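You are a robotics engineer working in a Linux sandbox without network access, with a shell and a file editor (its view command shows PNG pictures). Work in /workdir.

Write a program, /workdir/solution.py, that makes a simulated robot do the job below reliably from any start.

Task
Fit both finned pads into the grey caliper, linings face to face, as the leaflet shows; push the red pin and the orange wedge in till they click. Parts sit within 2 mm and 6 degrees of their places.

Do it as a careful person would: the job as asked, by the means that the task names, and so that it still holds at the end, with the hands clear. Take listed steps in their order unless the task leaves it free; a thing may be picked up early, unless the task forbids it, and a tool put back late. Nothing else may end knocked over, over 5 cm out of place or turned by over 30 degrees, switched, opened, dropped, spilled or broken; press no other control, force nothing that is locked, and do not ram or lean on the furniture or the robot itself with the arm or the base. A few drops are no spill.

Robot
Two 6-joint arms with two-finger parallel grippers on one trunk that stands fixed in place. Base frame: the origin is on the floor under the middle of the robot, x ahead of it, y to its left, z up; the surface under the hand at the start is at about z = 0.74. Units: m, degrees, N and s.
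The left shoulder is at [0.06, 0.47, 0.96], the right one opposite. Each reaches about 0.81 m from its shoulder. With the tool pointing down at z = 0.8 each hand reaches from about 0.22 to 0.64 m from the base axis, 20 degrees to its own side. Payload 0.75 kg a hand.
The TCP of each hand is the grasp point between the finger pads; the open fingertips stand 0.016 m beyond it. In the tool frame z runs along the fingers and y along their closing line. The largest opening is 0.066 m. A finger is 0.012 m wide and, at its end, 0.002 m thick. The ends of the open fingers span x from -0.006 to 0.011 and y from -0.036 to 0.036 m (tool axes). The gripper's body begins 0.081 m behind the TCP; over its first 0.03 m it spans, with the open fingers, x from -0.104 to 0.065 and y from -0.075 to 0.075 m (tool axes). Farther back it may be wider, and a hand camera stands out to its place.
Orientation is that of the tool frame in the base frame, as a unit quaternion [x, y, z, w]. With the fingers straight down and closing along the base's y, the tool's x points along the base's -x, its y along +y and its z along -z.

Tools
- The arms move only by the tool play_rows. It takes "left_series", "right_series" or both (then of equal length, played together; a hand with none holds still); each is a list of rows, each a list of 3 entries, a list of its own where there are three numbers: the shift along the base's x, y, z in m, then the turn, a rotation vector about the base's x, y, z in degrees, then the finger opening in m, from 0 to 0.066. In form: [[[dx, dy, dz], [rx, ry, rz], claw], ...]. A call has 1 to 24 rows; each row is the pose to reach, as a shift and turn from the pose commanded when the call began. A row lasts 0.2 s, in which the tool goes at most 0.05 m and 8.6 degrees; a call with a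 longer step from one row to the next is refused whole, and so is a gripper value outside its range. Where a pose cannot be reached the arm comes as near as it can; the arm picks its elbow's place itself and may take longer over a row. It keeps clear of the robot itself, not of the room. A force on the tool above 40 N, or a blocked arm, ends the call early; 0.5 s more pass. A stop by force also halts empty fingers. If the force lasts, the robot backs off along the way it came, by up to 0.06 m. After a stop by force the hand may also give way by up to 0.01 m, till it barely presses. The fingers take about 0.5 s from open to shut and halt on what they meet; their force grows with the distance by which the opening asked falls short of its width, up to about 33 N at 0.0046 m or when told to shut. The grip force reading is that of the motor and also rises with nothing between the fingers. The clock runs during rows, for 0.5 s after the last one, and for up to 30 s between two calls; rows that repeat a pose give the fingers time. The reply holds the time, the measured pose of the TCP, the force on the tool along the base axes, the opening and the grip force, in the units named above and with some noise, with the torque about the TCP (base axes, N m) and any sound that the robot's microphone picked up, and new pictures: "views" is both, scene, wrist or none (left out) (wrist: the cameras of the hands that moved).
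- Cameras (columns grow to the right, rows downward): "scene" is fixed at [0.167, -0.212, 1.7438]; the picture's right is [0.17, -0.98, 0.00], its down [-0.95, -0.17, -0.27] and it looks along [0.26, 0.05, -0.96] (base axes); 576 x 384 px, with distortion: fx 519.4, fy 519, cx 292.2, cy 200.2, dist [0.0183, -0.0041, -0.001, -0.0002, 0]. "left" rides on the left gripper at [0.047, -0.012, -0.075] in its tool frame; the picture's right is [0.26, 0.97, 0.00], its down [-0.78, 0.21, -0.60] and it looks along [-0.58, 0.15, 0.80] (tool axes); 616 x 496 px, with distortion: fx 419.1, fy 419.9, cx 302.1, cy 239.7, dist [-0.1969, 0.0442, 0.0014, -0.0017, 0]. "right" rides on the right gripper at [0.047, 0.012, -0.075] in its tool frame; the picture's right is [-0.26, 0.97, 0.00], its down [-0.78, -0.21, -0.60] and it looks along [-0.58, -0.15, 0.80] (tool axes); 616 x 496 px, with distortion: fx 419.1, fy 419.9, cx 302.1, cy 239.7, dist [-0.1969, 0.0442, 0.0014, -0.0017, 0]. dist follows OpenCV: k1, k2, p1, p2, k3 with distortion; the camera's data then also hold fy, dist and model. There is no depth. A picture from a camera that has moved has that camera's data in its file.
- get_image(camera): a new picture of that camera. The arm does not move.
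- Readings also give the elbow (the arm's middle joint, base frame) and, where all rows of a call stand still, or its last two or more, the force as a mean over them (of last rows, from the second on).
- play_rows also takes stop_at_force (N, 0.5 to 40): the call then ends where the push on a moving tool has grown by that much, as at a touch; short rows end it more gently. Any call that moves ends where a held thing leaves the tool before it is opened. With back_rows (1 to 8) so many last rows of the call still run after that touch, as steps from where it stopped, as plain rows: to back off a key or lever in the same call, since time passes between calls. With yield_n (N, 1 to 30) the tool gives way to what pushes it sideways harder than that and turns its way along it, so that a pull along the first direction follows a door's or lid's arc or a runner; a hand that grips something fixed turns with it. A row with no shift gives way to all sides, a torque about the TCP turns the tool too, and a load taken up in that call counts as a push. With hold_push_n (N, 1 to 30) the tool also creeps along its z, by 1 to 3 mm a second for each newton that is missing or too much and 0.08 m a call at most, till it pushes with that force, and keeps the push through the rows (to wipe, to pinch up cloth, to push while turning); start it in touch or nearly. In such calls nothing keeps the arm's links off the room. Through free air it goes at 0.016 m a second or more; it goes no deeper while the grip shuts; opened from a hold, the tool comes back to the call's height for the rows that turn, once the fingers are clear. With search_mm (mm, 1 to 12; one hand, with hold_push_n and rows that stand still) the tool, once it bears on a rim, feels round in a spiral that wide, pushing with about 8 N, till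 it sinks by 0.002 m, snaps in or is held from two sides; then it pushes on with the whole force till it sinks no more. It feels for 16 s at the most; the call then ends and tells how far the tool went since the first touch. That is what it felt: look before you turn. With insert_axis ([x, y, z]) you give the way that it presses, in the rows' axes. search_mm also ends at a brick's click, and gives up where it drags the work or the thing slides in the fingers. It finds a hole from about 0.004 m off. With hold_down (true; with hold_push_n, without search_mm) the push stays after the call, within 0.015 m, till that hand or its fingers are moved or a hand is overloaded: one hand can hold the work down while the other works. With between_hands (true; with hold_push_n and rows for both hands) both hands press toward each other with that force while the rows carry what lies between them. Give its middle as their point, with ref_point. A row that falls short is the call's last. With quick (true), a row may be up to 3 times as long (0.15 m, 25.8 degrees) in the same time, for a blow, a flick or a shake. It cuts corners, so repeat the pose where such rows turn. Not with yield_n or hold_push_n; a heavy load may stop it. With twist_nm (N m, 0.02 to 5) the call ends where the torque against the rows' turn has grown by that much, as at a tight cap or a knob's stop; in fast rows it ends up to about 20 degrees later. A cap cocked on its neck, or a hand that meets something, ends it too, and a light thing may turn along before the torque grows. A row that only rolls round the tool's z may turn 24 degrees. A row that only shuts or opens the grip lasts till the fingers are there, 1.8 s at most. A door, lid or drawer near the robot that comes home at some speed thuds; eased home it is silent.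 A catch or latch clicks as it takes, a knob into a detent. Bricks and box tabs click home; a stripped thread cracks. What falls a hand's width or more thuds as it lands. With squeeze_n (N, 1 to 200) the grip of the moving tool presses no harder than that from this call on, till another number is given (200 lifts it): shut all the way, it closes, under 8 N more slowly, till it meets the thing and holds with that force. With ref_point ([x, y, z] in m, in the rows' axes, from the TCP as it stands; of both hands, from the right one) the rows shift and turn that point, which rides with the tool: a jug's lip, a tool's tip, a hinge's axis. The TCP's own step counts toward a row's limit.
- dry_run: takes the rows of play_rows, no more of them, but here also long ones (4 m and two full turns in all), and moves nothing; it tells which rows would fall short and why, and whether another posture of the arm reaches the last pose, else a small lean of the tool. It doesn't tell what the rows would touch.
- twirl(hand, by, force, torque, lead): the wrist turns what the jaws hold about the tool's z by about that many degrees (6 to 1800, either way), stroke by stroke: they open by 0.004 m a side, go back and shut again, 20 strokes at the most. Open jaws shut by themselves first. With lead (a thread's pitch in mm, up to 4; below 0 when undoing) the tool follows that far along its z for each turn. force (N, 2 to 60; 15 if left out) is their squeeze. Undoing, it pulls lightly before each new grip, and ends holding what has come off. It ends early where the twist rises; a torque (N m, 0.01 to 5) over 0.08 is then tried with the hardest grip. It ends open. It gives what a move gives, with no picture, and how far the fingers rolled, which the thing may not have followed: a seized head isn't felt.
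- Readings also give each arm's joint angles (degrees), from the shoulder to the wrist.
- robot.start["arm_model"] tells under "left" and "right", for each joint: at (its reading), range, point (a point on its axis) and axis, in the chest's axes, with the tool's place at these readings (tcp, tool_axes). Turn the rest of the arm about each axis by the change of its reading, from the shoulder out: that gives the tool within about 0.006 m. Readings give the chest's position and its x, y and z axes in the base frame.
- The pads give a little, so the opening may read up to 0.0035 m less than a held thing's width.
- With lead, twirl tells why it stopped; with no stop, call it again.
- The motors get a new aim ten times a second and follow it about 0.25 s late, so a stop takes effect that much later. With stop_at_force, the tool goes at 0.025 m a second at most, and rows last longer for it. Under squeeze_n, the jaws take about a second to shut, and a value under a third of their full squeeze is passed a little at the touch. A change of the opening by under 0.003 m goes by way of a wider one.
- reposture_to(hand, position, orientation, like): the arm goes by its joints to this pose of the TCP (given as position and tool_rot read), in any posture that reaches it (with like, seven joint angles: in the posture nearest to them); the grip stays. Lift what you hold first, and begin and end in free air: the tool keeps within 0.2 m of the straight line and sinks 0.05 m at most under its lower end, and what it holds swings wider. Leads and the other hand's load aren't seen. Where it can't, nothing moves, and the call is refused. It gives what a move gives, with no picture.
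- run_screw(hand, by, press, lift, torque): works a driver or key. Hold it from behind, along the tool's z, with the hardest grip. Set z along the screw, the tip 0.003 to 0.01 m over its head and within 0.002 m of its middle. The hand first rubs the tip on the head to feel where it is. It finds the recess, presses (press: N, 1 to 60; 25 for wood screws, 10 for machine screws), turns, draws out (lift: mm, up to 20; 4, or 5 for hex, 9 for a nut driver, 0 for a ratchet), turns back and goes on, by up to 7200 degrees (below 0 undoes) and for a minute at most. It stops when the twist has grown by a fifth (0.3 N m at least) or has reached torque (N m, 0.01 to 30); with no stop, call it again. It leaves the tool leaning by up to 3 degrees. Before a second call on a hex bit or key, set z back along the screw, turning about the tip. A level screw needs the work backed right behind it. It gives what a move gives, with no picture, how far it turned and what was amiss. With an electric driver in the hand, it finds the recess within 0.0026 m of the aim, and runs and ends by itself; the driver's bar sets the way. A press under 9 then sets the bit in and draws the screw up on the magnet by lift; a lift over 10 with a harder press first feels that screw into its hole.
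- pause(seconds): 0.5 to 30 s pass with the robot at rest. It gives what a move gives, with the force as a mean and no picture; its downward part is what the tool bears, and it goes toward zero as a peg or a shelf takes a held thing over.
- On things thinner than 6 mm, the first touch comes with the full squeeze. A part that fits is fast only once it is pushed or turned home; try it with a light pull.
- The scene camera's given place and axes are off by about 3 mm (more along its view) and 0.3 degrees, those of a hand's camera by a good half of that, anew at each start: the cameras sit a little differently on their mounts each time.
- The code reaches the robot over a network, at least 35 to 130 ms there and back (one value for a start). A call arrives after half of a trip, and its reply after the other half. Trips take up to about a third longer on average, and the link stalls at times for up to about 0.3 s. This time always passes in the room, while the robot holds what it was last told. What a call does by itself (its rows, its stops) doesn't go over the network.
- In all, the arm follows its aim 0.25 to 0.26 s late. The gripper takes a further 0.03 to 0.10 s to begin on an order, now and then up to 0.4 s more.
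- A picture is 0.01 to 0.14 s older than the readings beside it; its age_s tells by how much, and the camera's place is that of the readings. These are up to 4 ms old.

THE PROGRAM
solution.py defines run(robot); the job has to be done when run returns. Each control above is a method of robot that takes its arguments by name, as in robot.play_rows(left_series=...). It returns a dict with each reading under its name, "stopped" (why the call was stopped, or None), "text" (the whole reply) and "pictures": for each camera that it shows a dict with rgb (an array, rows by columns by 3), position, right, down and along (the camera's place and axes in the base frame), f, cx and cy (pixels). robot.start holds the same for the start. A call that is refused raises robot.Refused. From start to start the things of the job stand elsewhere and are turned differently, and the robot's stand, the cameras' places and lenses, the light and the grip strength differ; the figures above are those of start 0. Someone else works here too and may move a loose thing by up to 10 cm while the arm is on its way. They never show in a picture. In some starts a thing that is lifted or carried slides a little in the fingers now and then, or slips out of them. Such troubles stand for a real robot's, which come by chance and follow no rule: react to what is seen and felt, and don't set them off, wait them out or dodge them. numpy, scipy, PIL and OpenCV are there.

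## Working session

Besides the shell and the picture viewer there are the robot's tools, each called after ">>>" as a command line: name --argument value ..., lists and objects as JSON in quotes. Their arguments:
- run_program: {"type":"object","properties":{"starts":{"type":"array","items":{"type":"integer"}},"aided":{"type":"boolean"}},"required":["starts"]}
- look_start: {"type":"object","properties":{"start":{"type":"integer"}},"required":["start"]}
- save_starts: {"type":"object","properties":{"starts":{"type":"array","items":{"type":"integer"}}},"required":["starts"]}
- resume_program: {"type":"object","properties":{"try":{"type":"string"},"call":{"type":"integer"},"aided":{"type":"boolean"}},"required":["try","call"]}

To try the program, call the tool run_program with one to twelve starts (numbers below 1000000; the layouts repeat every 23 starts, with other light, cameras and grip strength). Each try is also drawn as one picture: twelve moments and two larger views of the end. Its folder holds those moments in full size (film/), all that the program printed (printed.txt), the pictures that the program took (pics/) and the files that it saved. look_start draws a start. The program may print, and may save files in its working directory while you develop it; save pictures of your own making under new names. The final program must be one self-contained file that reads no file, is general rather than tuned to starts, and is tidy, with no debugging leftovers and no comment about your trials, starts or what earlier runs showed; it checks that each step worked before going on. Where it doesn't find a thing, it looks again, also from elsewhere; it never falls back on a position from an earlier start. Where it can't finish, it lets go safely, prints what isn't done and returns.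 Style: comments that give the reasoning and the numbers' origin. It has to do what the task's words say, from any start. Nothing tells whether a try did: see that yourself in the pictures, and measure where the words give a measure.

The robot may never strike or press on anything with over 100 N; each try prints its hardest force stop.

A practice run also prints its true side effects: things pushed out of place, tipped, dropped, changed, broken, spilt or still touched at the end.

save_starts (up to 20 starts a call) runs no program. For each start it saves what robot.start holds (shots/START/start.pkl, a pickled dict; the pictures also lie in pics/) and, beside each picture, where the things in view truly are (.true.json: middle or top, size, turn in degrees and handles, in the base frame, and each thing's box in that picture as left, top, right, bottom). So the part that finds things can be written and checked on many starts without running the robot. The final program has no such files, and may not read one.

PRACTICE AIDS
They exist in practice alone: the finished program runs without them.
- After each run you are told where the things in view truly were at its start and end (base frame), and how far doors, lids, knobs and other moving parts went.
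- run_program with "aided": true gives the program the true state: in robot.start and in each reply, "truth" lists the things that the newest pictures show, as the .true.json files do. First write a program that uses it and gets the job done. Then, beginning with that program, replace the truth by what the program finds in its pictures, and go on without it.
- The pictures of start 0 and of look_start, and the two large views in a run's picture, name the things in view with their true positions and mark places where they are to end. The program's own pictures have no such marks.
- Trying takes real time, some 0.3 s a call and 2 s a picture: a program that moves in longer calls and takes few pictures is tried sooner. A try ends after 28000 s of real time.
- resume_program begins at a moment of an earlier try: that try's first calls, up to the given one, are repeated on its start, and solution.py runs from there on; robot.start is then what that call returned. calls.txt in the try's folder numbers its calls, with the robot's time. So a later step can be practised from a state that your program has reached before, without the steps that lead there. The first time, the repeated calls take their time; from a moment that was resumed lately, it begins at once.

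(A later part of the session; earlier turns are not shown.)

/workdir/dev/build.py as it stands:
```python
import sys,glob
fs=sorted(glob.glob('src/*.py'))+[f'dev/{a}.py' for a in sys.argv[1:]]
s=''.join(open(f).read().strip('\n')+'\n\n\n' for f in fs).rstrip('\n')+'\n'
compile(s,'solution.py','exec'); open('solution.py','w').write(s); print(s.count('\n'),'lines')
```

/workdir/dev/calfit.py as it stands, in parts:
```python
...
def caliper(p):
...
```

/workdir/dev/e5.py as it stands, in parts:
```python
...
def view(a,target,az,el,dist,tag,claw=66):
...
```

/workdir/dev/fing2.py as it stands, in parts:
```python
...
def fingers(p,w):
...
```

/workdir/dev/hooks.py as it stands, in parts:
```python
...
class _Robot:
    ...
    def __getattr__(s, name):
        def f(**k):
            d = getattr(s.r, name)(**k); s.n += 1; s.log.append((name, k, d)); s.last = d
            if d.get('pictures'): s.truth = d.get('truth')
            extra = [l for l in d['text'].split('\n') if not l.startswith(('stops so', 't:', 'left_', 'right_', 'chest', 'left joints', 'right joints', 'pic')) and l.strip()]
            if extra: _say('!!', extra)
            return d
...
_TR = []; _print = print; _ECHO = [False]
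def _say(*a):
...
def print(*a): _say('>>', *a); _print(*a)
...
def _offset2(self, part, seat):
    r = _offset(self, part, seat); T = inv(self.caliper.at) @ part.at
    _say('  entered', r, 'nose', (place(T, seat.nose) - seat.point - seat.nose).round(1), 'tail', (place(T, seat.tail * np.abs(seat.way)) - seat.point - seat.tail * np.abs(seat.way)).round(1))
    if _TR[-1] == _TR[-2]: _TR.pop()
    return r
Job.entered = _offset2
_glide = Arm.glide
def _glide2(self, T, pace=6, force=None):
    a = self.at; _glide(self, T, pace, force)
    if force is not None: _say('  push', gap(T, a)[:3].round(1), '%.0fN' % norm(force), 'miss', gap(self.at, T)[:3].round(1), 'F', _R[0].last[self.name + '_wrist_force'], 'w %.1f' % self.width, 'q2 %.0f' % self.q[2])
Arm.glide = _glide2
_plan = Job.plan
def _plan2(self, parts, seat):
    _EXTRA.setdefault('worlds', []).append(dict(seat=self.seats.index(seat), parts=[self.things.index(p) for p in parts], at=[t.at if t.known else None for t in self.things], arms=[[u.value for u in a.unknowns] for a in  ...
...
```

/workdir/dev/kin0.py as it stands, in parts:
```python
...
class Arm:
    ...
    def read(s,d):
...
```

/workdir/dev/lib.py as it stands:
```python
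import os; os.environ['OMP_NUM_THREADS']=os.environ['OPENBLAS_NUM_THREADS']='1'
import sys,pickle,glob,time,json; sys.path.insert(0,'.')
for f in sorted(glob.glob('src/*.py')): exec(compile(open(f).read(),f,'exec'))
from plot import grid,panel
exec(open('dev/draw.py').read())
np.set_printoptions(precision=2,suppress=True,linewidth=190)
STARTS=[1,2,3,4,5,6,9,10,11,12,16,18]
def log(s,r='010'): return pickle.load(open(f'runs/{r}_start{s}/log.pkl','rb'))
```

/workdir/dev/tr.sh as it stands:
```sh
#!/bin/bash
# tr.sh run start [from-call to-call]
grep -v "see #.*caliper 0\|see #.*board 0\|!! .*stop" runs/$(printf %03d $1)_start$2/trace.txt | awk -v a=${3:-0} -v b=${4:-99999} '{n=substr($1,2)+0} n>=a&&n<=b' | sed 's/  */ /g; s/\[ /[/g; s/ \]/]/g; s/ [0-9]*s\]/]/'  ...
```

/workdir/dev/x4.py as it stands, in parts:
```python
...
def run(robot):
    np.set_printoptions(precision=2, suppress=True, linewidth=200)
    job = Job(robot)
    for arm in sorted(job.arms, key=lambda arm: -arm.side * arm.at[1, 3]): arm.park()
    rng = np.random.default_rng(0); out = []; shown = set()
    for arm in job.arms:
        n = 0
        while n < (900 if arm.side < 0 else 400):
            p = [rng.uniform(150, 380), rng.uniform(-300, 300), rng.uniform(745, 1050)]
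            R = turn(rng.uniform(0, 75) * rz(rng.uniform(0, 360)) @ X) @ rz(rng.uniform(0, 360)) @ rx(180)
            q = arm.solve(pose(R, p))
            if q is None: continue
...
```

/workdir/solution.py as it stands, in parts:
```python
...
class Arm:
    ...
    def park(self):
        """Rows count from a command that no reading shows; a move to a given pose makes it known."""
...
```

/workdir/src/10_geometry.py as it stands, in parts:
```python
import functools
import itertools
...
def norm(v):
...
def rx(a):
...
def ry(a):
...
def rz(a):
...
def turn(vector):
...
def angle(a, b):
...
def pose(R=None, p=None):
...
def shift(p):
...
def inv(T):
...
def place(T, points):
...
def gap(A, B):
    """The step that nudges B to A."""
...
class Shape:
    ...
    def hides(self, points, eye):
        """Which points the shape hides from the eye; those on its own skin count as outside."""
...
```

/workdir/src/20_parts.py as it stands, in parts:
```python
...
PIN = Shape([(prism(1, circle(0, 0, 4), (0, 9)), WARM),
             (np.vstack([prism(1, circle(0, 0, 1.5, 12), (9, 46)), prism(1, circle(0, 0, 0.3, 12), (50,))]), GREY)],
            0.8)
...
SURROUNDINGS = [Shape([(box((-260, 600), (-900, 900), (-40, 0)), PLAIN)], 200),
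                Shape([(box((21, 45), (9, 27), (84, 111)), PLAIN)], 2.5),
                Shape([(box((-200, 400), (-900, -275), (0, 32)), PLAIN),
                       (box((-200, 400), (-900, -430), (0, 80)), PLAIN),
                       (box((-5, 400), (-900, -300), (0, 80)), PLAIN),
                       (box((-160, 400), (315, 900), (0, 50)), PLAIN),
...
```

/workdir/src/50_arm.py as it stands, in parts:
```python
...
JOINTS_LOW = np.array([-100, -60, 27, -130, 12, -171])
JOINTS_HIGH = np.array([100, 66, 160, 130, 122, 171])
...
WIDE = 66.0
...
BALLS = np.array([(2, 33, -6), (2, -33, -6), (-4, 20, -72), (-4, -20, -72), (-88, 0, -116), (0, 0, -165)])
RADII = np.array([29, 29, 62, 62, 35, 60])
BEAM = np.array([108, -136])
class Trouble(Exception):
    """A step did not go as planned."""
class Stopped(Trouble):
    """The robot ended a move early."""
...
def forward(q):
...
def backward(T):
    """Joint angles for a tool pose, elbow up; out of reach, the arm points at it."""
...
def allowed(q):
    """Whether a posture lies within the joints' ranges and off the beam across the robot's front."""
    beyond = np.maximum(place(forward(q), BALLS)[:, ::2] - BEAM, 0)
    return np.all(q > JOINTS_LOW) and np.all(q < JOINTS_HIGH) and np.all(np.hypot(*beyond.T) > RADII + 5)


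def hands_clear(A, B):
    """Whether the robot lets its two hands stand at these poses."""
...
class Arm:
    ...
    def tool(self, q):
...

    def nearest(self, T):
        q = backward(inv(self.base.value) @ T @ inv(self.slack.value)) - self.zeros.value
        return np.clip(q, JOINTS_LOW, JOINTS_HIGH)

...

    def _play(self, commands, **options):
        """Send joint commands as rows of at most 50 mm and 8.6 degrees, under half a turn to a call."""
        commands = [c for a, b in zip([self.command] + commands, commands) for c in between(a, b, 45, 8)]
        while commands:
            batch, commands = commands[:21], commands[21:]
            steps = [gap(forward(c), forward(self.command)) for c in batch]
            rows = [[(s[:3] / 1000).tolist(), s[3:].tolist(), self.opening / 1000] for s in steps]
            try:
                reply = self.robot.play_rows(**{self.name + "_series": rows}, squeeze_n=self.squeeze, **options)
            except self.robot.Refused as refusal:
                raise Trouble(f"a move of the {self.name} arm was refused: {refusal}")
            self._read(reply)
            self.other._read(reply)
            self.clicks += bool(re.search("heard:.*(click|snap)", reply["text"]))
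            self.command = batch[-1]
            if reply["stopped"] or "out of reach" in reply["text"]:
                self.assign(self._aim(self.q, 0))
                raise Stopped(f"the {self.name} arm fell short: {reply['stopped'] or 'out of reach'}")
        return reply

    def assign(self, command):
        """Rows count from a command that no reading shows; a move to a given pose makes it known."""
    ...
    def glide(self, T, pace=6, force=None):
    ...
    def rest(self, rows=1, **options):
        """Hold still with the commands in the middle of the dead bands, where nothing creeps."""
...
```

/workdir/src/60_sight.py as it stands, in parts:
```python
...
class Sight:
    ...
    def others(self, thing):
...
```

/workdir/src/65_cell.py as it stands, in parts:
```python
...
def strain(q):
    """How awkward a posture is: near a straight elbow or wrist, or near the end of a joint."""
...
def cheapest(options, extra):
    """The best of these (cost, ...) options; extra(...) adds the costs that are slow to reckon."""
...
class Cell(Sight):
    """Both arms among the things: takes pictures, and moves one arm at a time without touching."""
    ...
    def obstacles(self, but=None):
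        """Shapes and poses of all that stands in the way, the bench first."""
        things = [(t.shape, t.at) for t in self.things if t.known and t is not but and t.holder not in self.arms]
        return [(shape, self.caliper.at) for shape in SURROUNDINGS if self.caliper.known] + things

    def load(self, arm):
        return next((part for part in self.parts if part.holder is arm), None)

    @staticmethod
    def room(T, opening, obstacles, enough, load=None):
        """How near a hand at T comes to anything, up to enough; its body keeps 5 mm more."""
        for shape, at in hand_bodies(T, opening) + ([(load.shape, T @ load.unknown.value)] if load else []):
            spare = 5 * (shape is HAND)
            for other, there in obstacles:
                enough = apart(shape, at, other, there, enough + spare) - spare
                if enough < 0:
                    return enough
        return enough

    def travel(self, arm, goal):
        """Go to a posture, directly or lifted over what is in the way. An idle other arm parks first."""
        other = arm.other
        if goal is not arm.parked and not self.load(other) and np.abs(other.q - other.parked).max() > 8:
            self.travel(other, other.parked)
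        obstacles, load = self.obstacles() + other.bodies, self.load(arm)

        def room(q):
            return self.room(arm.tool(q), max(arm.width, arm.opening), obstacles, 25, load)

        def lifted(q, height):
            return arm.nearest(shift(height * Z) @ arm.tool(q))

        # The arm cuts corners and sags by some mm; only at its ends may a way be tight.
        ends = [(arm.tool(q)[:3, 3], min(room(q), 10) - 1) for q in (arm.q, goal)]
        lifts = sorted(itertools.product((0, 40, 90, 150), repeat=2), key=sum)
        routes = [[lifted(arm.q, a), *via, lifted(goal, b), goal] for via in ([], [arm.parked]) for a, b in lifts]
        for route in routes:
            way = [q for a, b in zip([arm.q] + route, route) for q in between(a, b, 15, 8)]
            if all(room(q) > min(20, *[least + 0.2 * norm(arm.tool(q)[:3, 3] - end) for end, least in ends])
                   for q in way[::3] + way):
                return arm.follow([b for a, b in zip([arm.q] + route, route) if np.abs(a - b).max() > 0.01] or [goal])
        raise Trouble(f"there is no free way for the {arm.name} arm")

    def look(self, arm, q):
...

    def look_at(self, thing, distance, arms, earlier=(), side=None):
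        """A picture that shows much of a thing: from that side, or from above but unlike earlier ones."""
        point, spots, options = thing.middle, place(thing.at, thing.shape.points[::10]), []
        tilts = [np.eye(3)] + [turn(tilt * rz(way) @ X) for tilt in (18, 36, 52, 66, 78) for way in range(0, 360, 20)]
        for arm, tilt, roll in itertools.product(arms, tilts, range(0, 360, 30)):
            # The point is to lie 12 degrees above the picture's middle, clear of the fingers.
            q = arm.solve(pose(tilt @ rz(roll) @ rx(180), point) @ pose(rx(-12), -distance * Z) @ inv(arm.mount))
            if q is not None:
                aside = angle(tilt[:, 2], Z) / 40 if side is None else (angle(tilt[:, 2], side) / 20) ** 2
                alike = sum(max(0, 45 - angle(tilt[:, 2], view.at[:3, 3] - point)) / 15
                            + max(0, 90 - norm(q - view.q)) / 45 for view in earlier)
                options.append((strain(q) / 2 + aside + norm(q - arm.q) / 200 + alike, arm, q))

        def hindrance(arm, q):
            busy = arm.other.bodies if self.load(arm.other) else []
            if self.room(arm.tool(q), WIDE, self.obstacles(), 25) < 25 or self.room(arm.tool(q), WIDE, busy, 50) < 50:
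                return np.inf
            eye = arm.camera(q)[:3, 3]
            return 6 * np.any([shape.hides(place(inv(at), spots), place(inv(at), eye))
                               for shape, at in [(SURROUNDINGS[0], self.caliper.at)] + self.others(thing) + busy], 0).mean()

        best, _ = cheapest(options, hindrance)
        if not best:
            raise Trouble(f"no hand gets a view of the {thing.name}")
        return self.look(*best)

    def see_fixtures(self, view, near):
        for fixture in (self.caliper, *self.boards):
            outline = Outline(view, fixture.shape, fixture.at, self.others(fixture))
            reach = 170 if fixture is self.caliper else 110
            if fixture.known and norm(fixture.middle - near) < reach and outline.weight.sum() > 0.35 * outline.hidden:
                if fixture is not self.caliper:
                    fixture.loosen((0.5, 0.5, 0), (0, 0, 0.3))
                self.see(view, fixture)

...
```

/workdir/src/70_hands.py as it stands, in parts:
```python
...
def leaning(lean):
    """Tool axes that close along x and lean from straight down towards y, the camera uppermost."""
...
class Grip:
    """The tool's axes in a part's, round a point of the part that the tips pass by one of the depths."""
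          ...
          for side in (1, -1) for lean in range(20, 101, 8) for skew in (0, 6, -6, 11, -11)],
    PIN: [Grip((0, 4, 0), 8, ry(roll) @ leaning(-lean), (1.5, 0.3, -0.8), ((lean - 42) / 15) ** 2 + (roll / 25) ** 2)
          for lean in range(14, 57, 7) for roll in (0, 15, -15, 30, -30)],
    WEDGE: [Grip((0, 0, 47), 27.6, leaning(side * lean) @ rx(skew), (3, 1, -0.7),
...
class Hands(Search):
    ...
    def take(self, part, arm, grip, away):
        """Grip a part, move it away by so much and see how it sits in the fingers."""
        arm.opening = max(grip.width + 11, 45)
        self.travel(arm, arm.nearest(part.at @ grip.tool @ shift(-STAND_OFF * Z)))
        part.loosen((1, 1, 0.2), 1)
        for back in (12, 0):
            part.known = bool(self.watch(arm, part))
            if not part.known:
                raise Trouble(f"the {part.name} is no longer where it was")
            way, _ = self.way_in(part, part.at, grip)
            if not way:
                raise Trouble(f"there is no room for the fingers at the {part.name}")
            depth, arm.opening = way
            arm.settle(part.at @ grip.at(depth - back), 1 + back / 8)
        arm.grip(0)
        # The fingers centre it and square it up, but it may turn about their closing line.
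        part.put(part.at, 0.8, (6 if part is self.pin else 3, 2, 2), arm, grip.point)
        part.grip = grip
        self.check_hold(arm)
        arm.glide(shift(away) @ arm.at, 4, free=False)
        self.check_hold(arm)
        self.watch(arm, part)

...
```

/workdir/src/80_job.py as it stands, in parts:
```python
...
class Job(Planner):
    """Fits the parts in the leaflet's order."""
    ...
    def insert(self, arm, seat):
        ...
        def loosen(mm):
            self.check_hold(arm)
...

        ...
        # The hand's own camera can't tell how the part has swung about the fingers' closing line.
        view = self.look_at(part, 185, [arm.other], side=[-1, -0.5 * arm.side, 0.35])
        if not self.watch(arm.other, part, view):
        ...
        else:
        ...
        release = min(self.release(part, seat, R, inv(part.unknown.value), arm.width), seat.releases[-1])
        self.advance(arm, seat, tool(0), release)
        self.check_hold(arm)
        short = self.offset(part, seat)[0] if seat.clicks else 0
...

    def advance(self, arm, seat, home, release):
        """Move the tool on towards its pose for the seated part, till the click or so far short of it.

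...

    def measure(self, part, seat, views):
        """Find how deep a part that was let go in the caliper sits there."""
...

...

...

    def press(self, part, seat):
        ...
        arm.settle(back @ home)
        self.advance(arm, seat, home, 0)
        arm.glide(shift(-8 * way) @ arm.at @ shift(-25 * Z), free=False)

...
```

```bash
cd /workdir && cat > dev/ed.py <<'E'
def sub(f,a,b,n=1):
    import glob
    f=f if '/' in f else glob.glob(f'src/{f}*')[0]
    s=open(f).read(); assert s.count(a)>=1,(f,a); open(f,'w').write(s.replace(a,b) if n==0 else s.replace(a,b,n))
def span(f,a,b,new):
    import glob
    f=f if '/' in f else glob.glob(f'src/{f}*')[0]
    s=open(f).read(); i=s.index(a); j=s.index(b,i+1) if b else len(s); open(f,'w').write(s[:i]+new+s[j:])
E
python3 - <<'E'
exec(open('dev/ed.py').read())
sub('70','free=False','force=0 * Z',0); sub('80','free=False','force=0 * Z',0)
sub('80','arm.park()','arm.assign(arm.parked)')
sub('70','''    PIN: [Grip((0, 4, 0), 8, ry(roll) @ leaning(-lean), (1.5, 0.3, -0.8), ((lean - 42) / 15) ** 2 + (roll / 25) ** 2)
          for lean in range(14, 57, 7) for roll in (0, 15, -15, 30, -30)],''','''    PIN: [Grip((0, 4, 0), 8, ry(roll) @ leaning(-lean) @ rz(180), (1.5, 0.3, -0.8),
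               ((lean - 38) / 15) ** 2 + (roll / 25) ** 2)
          for lean in range(10, 53, 7) for roll in (0, 15, -15, 30, -30)],''')
span('80','    def advance(','    def measure(','''    @staticmethod
    def shove(arm, goal, way):
        """Work the tool along a way to a pose, pushing 4 N harder at each stall. Ends at a click.

        The arm is ten times stiffer along itself than across: merely aiming ahead would push
        aslant, and jam the pin in its bore."""
        stalls, step, clicks = 0, 7, arm.clicks
        while stalls < 5 and arm.clicks == clicks and (short := gap(goal, arm.at)[:3] @ way) > 2:
            step = min(step, short)
            arm.glide(shift((step - short) * way) @ goal, 2, 4 * stalls * way)
            stalled = short - gap(goal, arm.at)[:3] @ way < 0.6 * step
            stalls, step = stalls + stalled, 3 if stalled else 7
        arm.rest()
        return arm.clicks > clicks

''')
sub('80','''        self.advance(arm, seat, tool(0), release)
''','''        seat.clicked = self.shove(arm, tool(release or -5), self.caliper.at[:3, :3] @ seat.way)
''')
sub('80','''        self.advance(arm, seat, home, 0)
''','''        seat.clicked |= self.shove(arm, shift(5 * way) @ home, way)
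''')
span('65','    def look_at(','    def see_fixtures(','''    def look_at(self, thing, distance, arms, earlier=(), side=None, busy=()):
        """A picture that shows much of a thing: from that side, or from above but unlike earlier ones.

        The other hand is about to work at the busy poses."""
        point, spots, options = thing.middle, place(thing.at, thing.shape.points[::10]), []
        tilts = [np.eye(3)] + [turn(tilt * rz(way) @ X) for tilt in (18, 36, 52, 66, 78) for way in range(0, 360, 20)]
        for arm, tilt, roll, back in itertools.product(arms, tilts, range(0, 360, 30), (0, 35, 75) if busy else (0,)):
            # The point is to lie 12 degrees above the picture's middle, clear of the fingers.
            camera = pose(tilt @ rz(roll) @ rx(180), point) @ pose(rx(-12), -(distance + back) * Z)
            q = arm.solve(camera @ inv(arm.mount))
            if q is not None:
                aside = angle(tilt[:, 2], Z) / 40 if side is None else (angle(tilt[:, 2], side) / 20) ** 2
                alike = sum(max(0, 45 - angle(tilt[:, 2], view.at[:3, 3] - point)) / 15
                            + max(0, 90 - norm(q - view.q)) / 45 for view in earlier)
                options.append((strain(q) / 2 + aside + norm(q - arm.q) / 200 + alike + back / 35, arm, q))

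        def hindrance(arm, q):
            hand = arm.other.bodies if busy else []
            if not all(hands_clear(arm.tool(q), T) for T in busy) or self.room(arm.tool(q), WIDE, self.obstacles() + hand, 25) < 25:
                return np.inf
            eye = arm.camera(q)[:3, 3]
            return 6 * np.any([shape.hides(place(inv(at), spots), place(inv(at), eye))
                               for shape, at in [(SURROUNDINGS[0], self.caliper.at)] + self.others(thing) + hand], 0).mean()

        best, _ = cheapest(options, hindrance)
        if not best:
            raise Trouble(f"no hand gets a view of the {thing.name}")
        return self.look(*best)

''')
sub('65','''            if all(room(q) > min(20, *[least + 0.2 * norm(arm.tool(q)[:3, 3] - end) for end, least in ends])
                   for q in way[::3] + way):''','''            if all(map(passable, way[::3] + way)):''')
sub('65','''        # The arm cuts corners and sags by some mm; only at its ends may a way be tight.
        ends = [(arm.tool(q)[:3, 3], min(room(q), 10) - 1) for q in (arm.q, goal)]
''','''        def passable(q):
            """The arm cuts corners and sags by some mm; only near its ends may a way be tight."""
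            gone = np.linalg.norm(arm.tool(q)[:3, 3] - ends, axis=1)
            lawful = gone.min() < 25 or allowed(q) and hands_clear(arm.tool(q), other.at)
            return lawful and room(q) > min(20, *(tightest + 0.2 * gone))

        ends = np.array([arm.tool(q)[:3, 3] for q in (arm.q, goal)])
        tightest = np.array([min(room(q), 10) - 1 for q in (arm.q, goal)])
''')
sub('50','''    return np.all(q > JOINTS_LOW) and np.all(q < JOINTS_HIGH) and np.all(np.hypot(*beyond.T) > RADII + 5)''','''    return np.all(q >= JOINTS_LOW) and np.all(q <= JOINTS_HIGH) and np.all(np.hypot(*beyond.T) > RADII + 5)''')
span('50','    def nearest(','    def _play(','''    def angles(self, T):
        """The readings at which the tool truly is at T."""
        return backward(inv(self.base.value) @ T @ inv(self.slack.value)) - self.zeros.value

    def nearest(self, T):
        return np.clip(self.angles(T), JOINTS_LOW, JOINTS_HIGH)

    def solve(self, T):
        q = self.angles(T)
        return q if allowed(q) else None

''')
sub('50','''    beyond = np.maximum(place(forward(q), BALLS)[:, ::2] - BEAM, 0)
    return np.all(q >= JOINTS_LOW) and np.all(q <= JOINTS_HIGH) and np.all(np.hypot(*beyond.T) > RADII + 5)''','''    if np.abs(q - np.clip(q, JOINTS_LOW, JOINTS_HIGH)).max() > 0.01:
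        return False
    beyond = np.maximum(place(forward(q), BALLS)[:, ::2] - BEAM, 0)
    return np.all(np.hypot(*beyond.T) > RADII + 5)''')
sub('80','side=[-1, -0.5 * arm.side, 0.35])','side=[-1, -0.4 * arm.side, 0.35], busy=[arm.at, tool(0)])')
sub('dev/hooks.py',"    if _TR[-1] == _TR[-2]: _TR.pop()\n","    if _TR[-1] == _TR[-2]: _TR.pop()\n")
sub('dev/hooks.py',"_plan = Job.plan","""_look = Cell.look_at
def _look2(self, thing, *a, **k):
    v = _look(self, thing, *a, **k)
    if k.get('side') is not None: _say('  view from', v.arm.name[0], (v.at[:3, 3] - thing.middle).round(), 'q', v.q.round())
    return v
Cell.look_at = _look2
_plan = Job.plan""")
E
cd dev && cd .. && PYTHONPATH=dev python3 dev/plan1.py
```

```text
Traceback (most recent call last):
  File "/workdir/dev/plan1.py", line 1, in <module>
    from lib import *
  File "/workdir/dev/lib.py", line 3, in <module>
    for f in sorted(glob.glob('src/*.py')): exec(compile(open(f).read(),f,'exec'))
                                            ~~~~^^^^^^^^^^^^^^^^^^^^^^^^^^^^^^^^^^
  File "src/10_geometry.py", line 5, in <module>
    import cv2
ModuleNotFoundError: No module named 'cv2'
```

```bash
cd /workdir && python3 dev/plan1.py; python3 dev/build.py hooks
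```

```text
 0 [500. -70.] l28/60/-0(0.3 2.7) | r28/60/6(0.0 1.1) | r8/45/0(0.0 0.8) | r28/42/0(0.0 0.0) | 2s
 1 [450.  80.] l28/60/-0(0.0 0.0) | r28/60/-0(0.3 0.7) | r8/45/0(0.0 0.8) | r28/50/0(0.0 0.0) | 2s
 2 [450. -20.] l28/52/-0(0.0 0.0) | r28/68/11(0.2 1.0) | r8/40/-12(0.0 0.9) | r28/42/0(0.2 0.0) | 1s
 3 [450. -70.] l28/68/11(0.0 1.1) | l40/76/0(0.0 0.3)>r28/60/-0(0.0 0.0) | r8/38/0(0.0 1.1) | r28/42/0(0.0 0.0) | 16s
 4 [450.  30.] l28/68/-0(0.1 0.0) | FAIL no hand can take the | r8/38/0(0.0 1.1) | r28/34/0(0.0 0.0) | 5s
 5 [450. -70.] l28/60/-0(0.0 0.0) | l28/100/-0(0.0 0.0)>r28/60/-0(0.0 0.0) | r8/45/0(0.0 0.8) | r28/34/0(0.0 0.6) | 15s
 6 [450.  80.] l28/52/-0(0.0 0.0) | l40/76/0(0.0 0.3)>r28/60/-0(0.0 0.0) | r8/38/0(0.0 1.1) | r28/36/11(0.0 3.2) | 13s
 7 [450. -70.] l28/52/-0(0.0 0.0) | l28/76/-0(0.0 0.0)>r28/60/-0(0.0 0.0) | r8/52/0(0.0 0.5) | r28/42/0(0.0 0.0) | 27s
 8 [450.  30.] l28/44/-0(0.0 0.0) | r28/76/-0(1.2 0.5) | r8/40/-12(0.0 0.9) | r28/42/0(0.0 0.0) | 1s
 9 [450.  80.] l36/76/-0(0.0 0.1)>l28/44/-0(0.0 0.0) | r28/60/6(0.1 0.5) | r8/40/-12(0.0 0.9) | r28/42/0(0.7 0.0) | 19s
10 [ 500. -120.] l28/60/6(0.0 1.2) | FAIL no hand can take the | r8/52/0(0.0 0.5) | r28/42/-0(0.0 0.0) | 23s
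11 [500.  80.] l28/44/-0(0.0 0.0) | r28/68/-0(0.0 0.0) | r8/45/0(0.0 0.8) | r28/50/6(0.0 0.0) | 1s
12 [450. -20.] l28/60/-0(0.1 0.0) | l36/76/-0(0.0 0.0)>r28/60/-0(0.0 0.0) | r8/45/0(0.0 0.8) | r28/42/-0(0.0 0.0) | 28s
13 [500.  80.] l28/60/-6(0.7 0.5) | l28/84/-0(0.0 1.9)>r28/68/-0(0.0 0.0) | r8/40/-12(0.4 0.9) | FAIL no hand can take the | 12s
14 [450. -20.] l28/60/-0(0.0 0.0) | r28/84/-0(0.0 0.0)>r28/60/-0(0.0 0.0) | r8/45/0(0.0 0.8) | r28/26/0(0.0 0.0) | 22s
15 [450. -20.] r28/76/-0(0.0 0.0)>l28/44/-0(0.0 0.0) | r28/100/-0(0.0 0.0)>r28/60/-0(0.0 0.0) | r8/52/0(0.0 0.5) | r28/42/0(0.0 0.0) | 36s
16 [ 500. -120.] l28/60/6(0.0 0.5) | r28/60/-6(0.0 3.9) | r8/45/0(0.0 0.8) | r28/42/0(0.0 0.0) | 41s
17 [450.  80.] l28/52/-0(0.6 1.4) | r28/84/-0(0.0 0.0) | r8/52/0(0.0 0.5) | r28/50/0(0.0 0.0) | 2s
18 [ 450. -120.] r28/76/-0(0.0 0.0)>l28/68/-0(0.0 0.0) | r28/68/-6(0.0 4.5) | r8/45/0(0.0 0.8) | r28/42/-0(0.0 0.0) | 28s
19 [450.  80.] l28/68/-0(0.0 0.0) | l40/76/0(0.0 0.3)>r28/60/-0(0.0 0.0) | r8/40/-12(0.0 0.9) | r28/50/0(0.1 0.0) | 5s
20 [ 450. -120.] l28/68/-0(0.0 0.0) | r28/60/-0(0.0 0.0) | r8/40/12(0.0 0.9) | r28/26/0(0.0 0.0) | 1s
21 [450.  80.] l28/44/-0(0.0 0.0) | r28/52/-0(0.0 0.0) | r8/40/-12(0.2 0.9) | l28/28/11(0.1 0.0) | 1s
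22 [500. 130.] l28/68/-0(0.1 0.0) | FAIL no hand can take the | r8/45/0(0.0 0.8) | l28/26/-0(0.0 0.0) | 3s
1813 lines
```

>>> run_program --starts '[1,20]'

```text
start 1: the program ran to its end; ended at 707 s after 276 calls; force stops 6, the hardest at 40 N; side effects: none; picture: runs/019_start1/film.png
truly, at the start (base frame, m): finned pad middle [0.497, 0.204, 0.743], turned 157.0 degrees; finned pad middle [0.359, 0.049, 0.743], turned 180.0 degrees; pad pin middle [0.293, -0.063, 0.766], turned 22.0 degrees; transport wedge middle [0.363, -0.058, 0.779], turned -82.0 degrees; pad board middle [0.313, 0.12, 0.752], turned -120.0 degrees; pin board middle [0.328, -0.062, 0.754], turned -82.0 degrees; chain box middle [0.325, -0.23, 0.754], turned -2.0 degrees; address label middle [0.49, -0.29, 0.815], turned -90.0 degrees; cleat box middle [0.31, -0.31, 0.753], turned 3.0 degrees; label feeder middle [0.516, -0.29, 0.777], turned -90.0 degrees; sealant bottle middle [0.285, -0.385, 0.777], turned -90.0 degrees; rim tape roll middle [0.37, -0.385, 0.753], turned -90.0 degrees; brake leaflet middle [0.662, 0.183, 0.873], turned -91.0 degrees; bar end stopper middle [0.35, 0.442, 0.768], turned -90.0 degrees
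truly, at the end (base frame, m): finned pad middle [0.45, 0.087, 0.834], turned 90.0 degrees; finned pad middle [0.45, 0.073, 0.834], turned -90.0 degrees; pad pin middle [0.45, 0.062, 0.836], turned 0.0 degrees; transport wedge middle [0.363, -0.058, 0.779], turned -82.0 degrees; sealant bottle middle [0.285, -0.385, 0.777], turned -90.0 degrees; cleat box middle [0.31, -0.31, 0.753], turned 3.0 degrees; rim tape roll middle [0.37, -0.385, 0.753], turned -90.0 degrees; address label middle [0.49, -0.29, 0.815], turned -90.0 degrees; chain box middle [0.325, -0.23, 0.754], turned -2.0 degrees; label feeder middle [0.516, -0.29, 0.777], turned -90.0 degrees; shipping carton left bottom flap middle [0.328, -0.535, 0.748], turned to 0.0 degrees (shut 90.0, open 0.0); pad board middle [0.313, 0.12, 0.752], turned -120.0 degrees; shipping carton left wall middle [0.415, -0.535, 0.748], turned to 2.0 degrees (shut 90.0, open 0.0); right grip rest middle [0.35, 0.56, 0.756], turned -90.0 degrees; shipping carton front bottom flap middle [0.324, -0.565, 0.742], turned to 0.0 degrees (shut 90.0, open 0.0); flanged grip middle [0.35, 0.597, 0.772], turned -3.0 degrees
truly, parts that move: shipping carton left bottom flap turns from 90 (shut) to 0 (open) degrees: 0 at the start, 0 to 0 on the way, 0 at the end; shipping carton left wall turns from 90 (shut) to 0 (open) degrees: 2 at the start, 2 to 2 on the way, 2 at the end; shipping carton front bottom flap turns from 90 (shut) to 0 (open) degrees: 0 at the start, 0 to 0 on the way, 0 at the end; shipping carton left top flap turns from 90 (shut) to 0 (open) degrees: 0 at the start, 0 to 0 on the way, 0 at the end
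Trouble: the right arm fell short: stopped in row 7 (right hand): the force on the tool passed its limit at 40 N (the readings are from after the stop); the commanded pose is now the measured one.
Trouble: the right arm fell short: stopped in row 7 (right hand): the force on the tool passed its limit at 40 N (the readings are from after the stop); the commanded pose is now the measured one.
Trouble: the right arm fell short: stopped in row 9 (right hand): the force on the tool passed its limit at 40 N (the readings are from after the stop); the commanded pose is now the measured one.
Trouble: there is no free way for the left arm.
Trouble: the right arm fell short: stopped in row 6 (right hand): the force on the tool passed its limit at 40 N (the readings are from after the stop); the commanded pose is now the measured one.
Trouble: there is no free way for the left arm.
Trouble: the right arm fell short: stopped in row 6 (right hand): the force on the tool passed its limit at 40 N (the readings are from after the stop); the commanded pose is now the measured one.
Trouble: there is no free way for the left arm.
Trouble: the right arm fell short: stopped in row 6 (right hand): the force on the tool passed its limit at 40 N (the readings are from after the stop); the commanded pose is now the measured one.
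Trouble: the pin is no longer where it was.
Trouble: the pin is no longer where it was.
Trouble: the pin is no longer where it was.
Not fitted: pin, wedge.

start 20: the program ran to its end; ended at 506 s after 225 calls; force stops 0; side effects: none; picture: runs/019_start20/film.png
truly, at the start (base frame, m): finned pad middle [0.322, -0.01, 0.743], turned 125.0 degrees; finned pad middle [0.314, -0.085, 0.743], turned 148.0 degrees; pad pin middle [0.42, -0.275, 0.766], turned 15.0 degrees; transport wedge middle [0.49, -0.278, 0.779], turned -89.0 degrees; pad board middle [0.4, 0.015, 0.752], turned -90.0 degrees; address label middle [0.49, -0.49, 0.815], turned -90.0 degrees; pin board middle [0.455, -0.278, 0.754], turned -89.0 degrees; chain box middle [0.325, -0.43, 0.754], turned -2.0 degrees; bar end stopper middle [0.35, 0.242, 0.768], turned -90.0 degrees; brake leaflet middle [0.655, -0.072, 0.873], turned -85.0 degrees; label feeder middle [0.516, -0.49, 0.777], turned -90.0 degrees; cleat box middle [0.31, -0.51, 0.753], turned 3.0 degrees; lock collar middle [0.35, 0.303, 0.772], turned 2.0 degrees; sealant bottle middle [0.285, -0.585, 0.777], turned -90.0 degrees; rim tape roll middle [0.37, -0.585, 0.753], turned -90.0 degrees; right grip rest middle [0.35, 0.36, 0.756], turned -90.0 degrees
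truly, at the end (base frame, m): finned pad middle [0.45, -0.127, 0.834], turned -90.0 degrees; finned pad middle [0.45, -0.113, 0.834], turned 90.0 degrees; pad pin middle [0.45, -0.127, 0.837], turned -1.0 degrees; transport wedge middle [0.45, -0.12, 0.847], turned -90.0 degrees; lock collar middle [0.35, 0.303, 0.772], turned 2.0 degrees; flanged grip middle [0.35, 0.397, 0.772], turned -3.0 degrees; bar end stopper middle [0.35, 0.242, 0.768], turned -90.0 degrees; right grip rest middle [0.35, 0.36, 0.756], turned -90.0 degrees; chain box middle [0.325, -0.43, 0.754], turned -2.0 degrees; address label middle [0.49, -0.49, 0.815], turned -90.0 degrees; cleat box middle [0.31, -0.51, 0.753], turned 3.0 degrees; pin board middle [0.456, -0.278, 0.754], turned -89.0 degrees; sealant bottle middle [0.285, -0.585, 0.777], turned -90.0 degrees; label feeder middle [0.516, -0.49, 0.777], turned -90.0 degrees; rim tape roll middle [0.37, -0.585, 0.753], turned -90.0 degrees; pad board middle [0.4, 0.015, 0.752], turned -90.0 degrees
Trouble: there is no room for the fingers at the wedge.
Both pads, the pin and the wedge are fitted.
```

```bash
cd /workdir; dev/tr.sh 19 1 | sed -n '/plan pin/,/recover/p' | head -40; echo; dev/tr.sh 19 20 | sed -n '/plan pin/,$p' | grep -v "see #" | head -60
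```

```text
[122] plan pin [293. -62. 766.] right w8 lean 38 skew 0 0s
[122] take pin right 
[125] see #78 r pin 0.52 n85 [0.8 -0. -0.1 -0.1 -0. -0.2]
[127] see #80 r pin 0.48 n80 [0.3 0.2 0.2 -0.3 0. 0.1]
[134] push [0. 0. 28.] 0N miss [0. 0.6 0.3] F [0.3, 0.2, -8.8] w 6.4 q2 118
[135] see #82 r pin 0.47 n18 [0.9 0.7 2.4 3.4 0.5 -1.1]
[135] insert right pin
[137] see #84 r pin 0.46 n18 [-0. 1. -0.2 -3. -0. 0.2]
[139] view from l [-157. 91. 38.] q [-62. 23. 114. 100. 28. -111.]
[139] see #86 l pin 0.55 n117 [-0. -0. 0.3 -0.9 -0. -0.1]
[141] see #88 r pin 0.50 n18 [-0. 0.1 -0.1 -0.3 -0. 0.1]
[142] see #90 l pin 0.52 n133 [-0. 0.2 0.1 -0.1 0. -0.1]
[146] push [-0.2 8.8 -0.6] 0N miss [0.4 -1.2 -0.8] F [-15.2, -14.7, 1.8] w 6.4 q2 71
[147] see #92 l pin 0.58 n101 [0. -0.4 0.1 0.1 0. -0.1]
[147] entered True nose [0.5 -36.3 -0.5] tail [0.5 -36.3 -0.6]
[148] push [-0.4 7. 0.6] 0N miss [0.8 -1.1 -0.4] F [-15.2, -15.1, 2.3] w 6.4 q2 69
[149] push [-0.7 7. 0.3] 0N miss [1. -1.5 -0.4] F [-13.5, -15.0, 3.2] w 6.4 q2 67
[150] push [-1. 7. 0.4] 0N miss [0.9 -5.1 -1.5] F [-17.8, -20.4, 3.6] w 6.4 q2 67
[151] push [-0.9 3. 1.5] 4N miss [0.6 -0.2 -1.4] F [-12.6, -17.8, 2.3] w 6.4 q2 66
[152] push [-0.6 7. 1.4] 4N miss [0.4 -0.7 -0.7] F [-17.3, -22.5, 3.4] w 6.4 q2 64
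[153] push [-0.4 7. 0.7] 4N miss [0.6 -1.4 -0.3] F [-17.8, -23.3, 2.7] w 6.4 q2 63
[154] push [-0.5 7. 0.3] 4N miss [0.2 -0.9 -0.3] F [-17.0, -23.1, 2.8] w 6.4 q2 61
[156] >> Trouble: the right arm fell short: stopped in row 7 (right hand): the force on the tool passed its limit at 40 N (the readings are from after
[156] recover pin
[168] plan pin [443. -19. 744.] right w8 lean 38 skew 0 0s
[168] take pin right 
[170] see #98 r pin 0.49 n101 [-0.1 -0. -0.2 0.2 -0. -0.3]
[172] see #100 r pin 0.50 n89 [-0.1 0.3 -0.3 -0.1 -0. -0.2]
[176] push [0. 0. 28.] 0N miss [-0.3 0.5 0.2] F [11.4, 8.9, -9.2] w 6.4 q2 84
[177] see #101 r pin 0.53 n19 [-0.1 0.3 0.3 0.4 0. -0.]
[177] insert right pin
[179] see #103 r pin 0.53 n21 [0. 0.7 0.1 0.4 0. -0.2]
[181] view from l [-156. 92. 37.] q [-61. 24. 114. 101. 28. -111.]
[181] see #105 l pin 0.61 n134 [0.2 1.1 -0.2 0.4 0. -1.]
[183] see #107 r pin 0.46 n21 [0. 0. -0.1 -0.1 0. 0.]
[184] see #109 l pin 0.55 n133 [-0.1 -0.2 0.8 1.2 -0. -0.6]
[187] push [-0.3 8.6 -0.5] 0N miss [0.9 -1. -0.2] F [-13.1, -12.5, 3.2] w 6.4 q2 67
[188] see #111 l pin 0.54 n117 [0. -0.7 -0.5 -0.7 0. 0.]
[188] entered True nose [0.5 -36.5 -1.1] tail [0.6 -36.5 -0.4]
[189] push [-0.7 7. 0.3] 0N miss [0.7 -0.5 -1.4] F [-10.8, -12.8, 2.7] w 6.4 q2 66

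[132] plan pin [422. -278. 766.] right w8 lean 31 skew 0 0s
[132] take pin right 
[139] push [0. 0. 28.] 0N miss [1.8 -0.3 -0.3] F [1.4, 0.3, -8.1] w 6.5 q2 115
[140] insert right pin
[144] view from l [-190. 107. 45.] q [-74. 48. 65. 60. 42. -70.]
[151] push [-0.4 9.2 0.1] 0N miss [0.1 0.6 0.1] F [-11.8, -6.0, 2.2] w 6.5 q2 100
[152] entered True nose [0.5 -34. -0.1] tail [0.3 -34. 0.1]
[153] push [-0.2 7. -0.1] 0N miss [0.3 -0. 0.] F [-14.6, -7.1, 1.7] w 6.5 q2 99
[154] push [-0.3 7. -0.] 0N miss [0.8 -5. -2.3] F [-9.6, -11.0, 4.3] w 6.5 q2 98
[155] push [-0.8 3. 2.3] 4N miss [-0.7 1.8 -0.4] F [14.3, 2.9, -7.3] w 6.7 q2 98
[156] push [0.7 7. 0.3] 4N miss [0.8 -2.2 -0.1] F [-16.3, -15.1, 3.5] w 6.7 q2 97
[157] push [-0.7 7. 0.1] 4N miss [0.5 -2.7 -0.4] F [-13.0, -14.5, 4.8] w 6.7 q2 96
[158] push [-0.5 7. 0.4] 4N miss [0.6 -3. -0.3] F [-14.5, -13.8, 4.9] w 6.7 q2 96
[159] push [-0.6 3. 0.3] 8N miss [-0.2 0.4 0.] F [7.2, -3.3, -6.6] w 6.7 q2 96
[164] entered True nose [0. -1.4 -0.] tail [-0.2 -1.4 0.9]
[164] verify pin pin
[167] view from r [-130. -25. 105.] q [60. 25. 97. -44. 62. 16.]
[169] view from r [-98. -17. 138.] q [62. 20. 119. -90. 48. -59.]
[169] entered True nose [-0.3 -3.5 -0.2] tail [-0.5 -3.5 0.6]
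[169] press pin pin
[173] push [0.4 7. -0.1] 0N miss [0.3 -1.9 -1.] F [-13.6, -7.7, 3.5] w 0.0 q2 104
[174] push [-0.3 7. 1.] 0N miss [1.2 -6.5 -1.8] F [-13.8, -13.0, 4.1] w 0.0 q2 104
[175] push [-1.2 3. 1.8] 4N miss [1.1 -1.8 -0.5] F [13.9, -3.0, -10.4] w 0.0 q2 104
[176] !! ['heard: snap']
[176] push [-1.1 3. 0.5] 8N miss [-0.1 -1.2 0.1] F [-1.2, -12.8, 2.9] w 0.0 q2 104
[178] push [-0.1 -27.2 16.] 0N miss [-1.6 0.7 -1.] F [13.1, 5.3, -8.3] w 0.0 q2 107
[178] verify pin pin
[181] view from r [-133. -23. 106.] q [49. 14. 109. -22. 36. 49.]
[183] view from r [-100. -16. 138.] q [63. 27. 97. -55. 66. -36.]
[183] entered True nose [-0.6 0.1 -0.3] tail [-0.4 0.1 0.4]
[183] inspect wedge
[187] plan wedge [493. -281. 779.] right w28 lean 26 skew 0 0s
[187] take wedge right 
[190] >> Trouble: there is no room for the fingers at the wedge.
[190] recover wedge
[190] inspect wedge
[194] plan wedge [494. -281. 779.] right w28 lean 26 skew 0 0s
[194] take wedge right 
[201] push [0. 0. 28.] 0N miss [-0.8 -0.2 -0.] F [-2.1, -0.4, -8.6] w 26.9 q2 97
[202] insert right wedge
[206] view from l [-144. 85. 77.] q [-66. 38. 62. 32. 50. -38.]
[212] push [-0.8 0. -8.1] 0N miss [-0.8 -0.2 0.1] F [4.0, 0.5, 4.5] w 26.9 q2 86
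[213] entered True nose [-1.5 -0.1 27.6] tail [-1. -0.2 27.6]
[214] push [1.1 0.2 -7.] 0N miss [-1. -0.3 1.1] F [-0.2, 1.9, 5.1] w 26.9 q2 86
[215] push [1. 0.2 -7.] 0N miss [-0.7 0.4 -0.8] F [2.2, 0.5, 5.5] w 26.9 q2 86
[216] push [0.7 -0.4 -7.] 0N miss [-0.4 0.4 0.1] F [3.1, 2.9, 5.7] w 26.9 q2 87
[217] push [0.3 -0.4 -7.] 0N miss [-0.6 -0.6 1.1] F [4.3, 2.4, 5.9] w 26.9 q2 87
[218] !! ['heard: snap']
[218] push [0.6 0.6 -6.] 0N miss [-0.4 0. 4.6] F [0.1, -2.0, 8.3] w 26.9 q2 88
[223] entered True nose [0. -0.2 -1.1] tail [0. 0. -1.1]
[225] >> Both pads, the pin and the wedge are fitted.
[225] end; cpu 375s
```

```bash
cd /workdir && dev/tr.sh 19 1 156 276 | grep -v "see #" | cut -c1-120 | awk 'NR<8 || NR>14' | head -50; python3 - <<'E'
import pickle
L=pickle.load(open('runs/019_start1/log.pkl','rb'))['log']
for i in range(154,162):
    n,k,d=L[i]; print(i,n,len(k.get('right_series',[])),d['right_position'],d['right_wrist_force'],d['right_width'],(d['stopped'] or '')[60:])
E
```

```text
[156] >> Trouble: the right arm fell short: stopped in row 7 (right hand): the force on the tool passed its limit at 40 
[156] recover pin
[157] !! ['heard: pop']
[157] lay_down right
[161] push [-0.3 0.5 -5.] 0N miss [1. 0.6 0.] F [-7.8, -7.5, 5.4] w 6.4 q2 83
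[163] inspect pin
[168] plan pin [443. -19. 744.] right w8 lean 38 skew 0 0s
[190] push [-0.7 7. 1.4] 0N miss [0.7 -1.5 -1.3] F [-17.2, -18.4, 1.9] w 6.4 q2 64
[191] push [-0.7 7. 1.3] 0N miss [2.7 -5.9 -2.8] F [-22.4, -27.1, 5.4] w 6.7 q2 62
[192] push [-2.7 3. 2.8] 4N miss [2.2 -2.8 -2.4] F [17.9, 9.4, -1.5] w 6.7 q2 63
[193] push [-2.2 3. 2.4] 8N miss [-1. 2.5 -0.2] F [4.3, -3.8, -5.5] w 6.7 q2 63
[194] push [1. 7. 0.2] 8N miss [-0.8 4.4 0.3] F [-16.5, -23.8, -0.3] w 6.7 q2 60
[196] >> Trouble: the right arm fell short: stopped in row 7 (right hand): the force on the tool passed its limit at 40 
[196] recover pin
[198] >> Trouble: the right arm fell short: stopped in row 9 (right hand): the force on the tool passed its limit at 40 
[198] inspect pin
[198] >> Trouble: there is no free way for the left arm.
[198] recover pin
[200] >> Trouble: the right arm fell short: stopped in row 6 (right hand): the force on the tool passed its limit at 40 
[200] inspect pin
[200] >> Trouble: there is no free way for the left arm.
[200] recover pin
[202] >> Trouble: the right arm fell short: stopped in row 6 (right hand): the force on the tool passed its limit at 40 
[202] inspect pin
[202] >> Trouble: there is no free way for the left arm.
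[202] recover pin
[204] >> Trouble: the right arm fell short: stopped in row 6 (right hand): the force on the tool passed its limit at 40 
[204] inspect pin
[210] plan pin [450. 64. 836.] right w8 lean 38 skew 0 0s
[210] take pin right 
[213] >> Trouble: the pin is no longer where it was.
[213] recover pin
[213] survey
[236] inspect pin
[241] plan pin [451. 64. 837.] right w8 lean 38 skew 0 0s
[241] take pin right 
[244] >> Trouble: the pin is no longer where it was.
[244] recover pin
[244] survey
[266] inspect pin
[271] plan pin [451. 64. 836.] right w8 lean 38 skew 0 0s
[271] take pin right 
[274] >> Trouble: the pin is no longer where it was.
[274] recover pin
[276] >> Not fitted: pin, wedge.
[276] end; cpu 675s
154 play_rows 7 [0.4486, 0.0449, 0.846] [-17.0, -23.1, 2.8] 0.0064 
155 play_rows 7 [0.4489, 0.0471, 0.8461] [1.0, 0.3, 1.4] 0.0064 its limit at 40 N (the readings are from after the stop); the commanded pose is now the measured one
156 reposture_to 0 [0.4486, 0.0469, 0.8463] [-11.0, -10.3, -2.8] 0.0064 
157 play_rows 17 [0.4496, -0.0064, 0.8475] [16.3, 14.3, -5.0] 0.0064 
158 play_rows 0 [0.4493, -0.0067, 0.8481] [12.6, 10.2, -5.1] 0.0064 
159 play_rows 5 [0.4416, -0.0494, 0.7847] [3.6, 3.3, 4.6] 0.0064 
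160 play_rows 7 [0.4445, -0.0495, 0.7639] [-12.0, -9.4, 6.3] 0.0064 
161 play_rows 6 [0.4452, -0.0484, 0.7588] [-7.8, -7.5, 5.4] 0.0064 
```

```bash
cd /workdir
python3 - <<'E'
exec(open('dev/ed.py').read())
span('80','        stalls, step, clicks = 0, 7, arm.clicks','        arm.rest()','''        force, clicks = 0, arm.clicks
        for _ in range(40):
            short = gap(goal, arm.at)[:3] @ way
            if short < 1.5 or force > 18 or arm.clicks > clicks:
                break
            with contextlib.suppress(Stopped):
                arm.glide(shift(min(3.5 - short, 0) * way) @ goal, 1.5, force * way)
            gone = short - gap(goal, arm.at)[:3] @ way
            force = max(force + 3 * (gone < min(short, 3.5) / 2) - 2 * (gone > 4), 0)
''')
sub('80','pushing 4 N harder','pushing 3 N harder')
sub('10','import functools','import contextlib\nimport functools')
sub('dev/tr.sh','''grep -v "see #.*caliper 0\\|see #.*board 0\\|!! .*stop"''','''grep -v "see #.*caliper 0\\|see #.*board 0"''')
sub('dev/hooks.py',"('stops so', 't:',","('stops so', 'stopped', 'right joints', 't:',")
sub('dev/hooks.py',"""    a = self.at; _glide(self, T, pace, force)
    if force is not None: _say""","""    a = self.at
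    try: _glide(self, T, pace, force)
    except Stopped: _say('  STOPPED'); raise
    finally:
      if force is not None: _say""")
sub('50',"""raise Stopped(f"the {self.name} arm fell short: {reply['stopped'] or 'out of reach'}")""","""raise Stopped(f"the {self.name} arm " + ("met a resistance" if reply["stopped"] else "fell short"))""")
E
grep -c "board 0" runs/019*/trace.txt; grep "NOT SEEN" runs/019*/trace.txt | cut -c6-; python3 dev/show.py 19 1 78 80 82 86 92 p213
```

```text
runs/019_start1/trace.txt:20
runs/019_start20/trace.txt:20
019_start1/trace.txt:[213 496s]   see #117 r pin NOT SEEN 
019_start1/trace.txt:[236 546s]   see #125 r pin NOT SEEN 
019_start1/trace.txt:[236 546s]   see #126 r pin NOT SEEN 
019_start1/trace.txt:[236 546s]   see #127 r pin NOT SEEN 
019_start1/trace.txt:[244 601s]   see #133 r pin NOT SEEN 
019_start1/trace.txt:[266 645s]   see #141 r pin NOT SEEN 
019_start1/trace.txt:[266 645s]   see #142 r pin NOT SEEN 
019_start1/trace.txt:[266 645s]   see #143 r pin NOT SEEN 
019_start1/trace.txt:[274 700s]   see #149 r pin NOT SEEN 
019_start20/trace.txt:[223 497s]   see #142 l caliper NOT SEEN 
```

```bash
cd /workdir && python3 dev/show.py 19 1 78 80 82 86 92 117
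```

```text
(no output)
```

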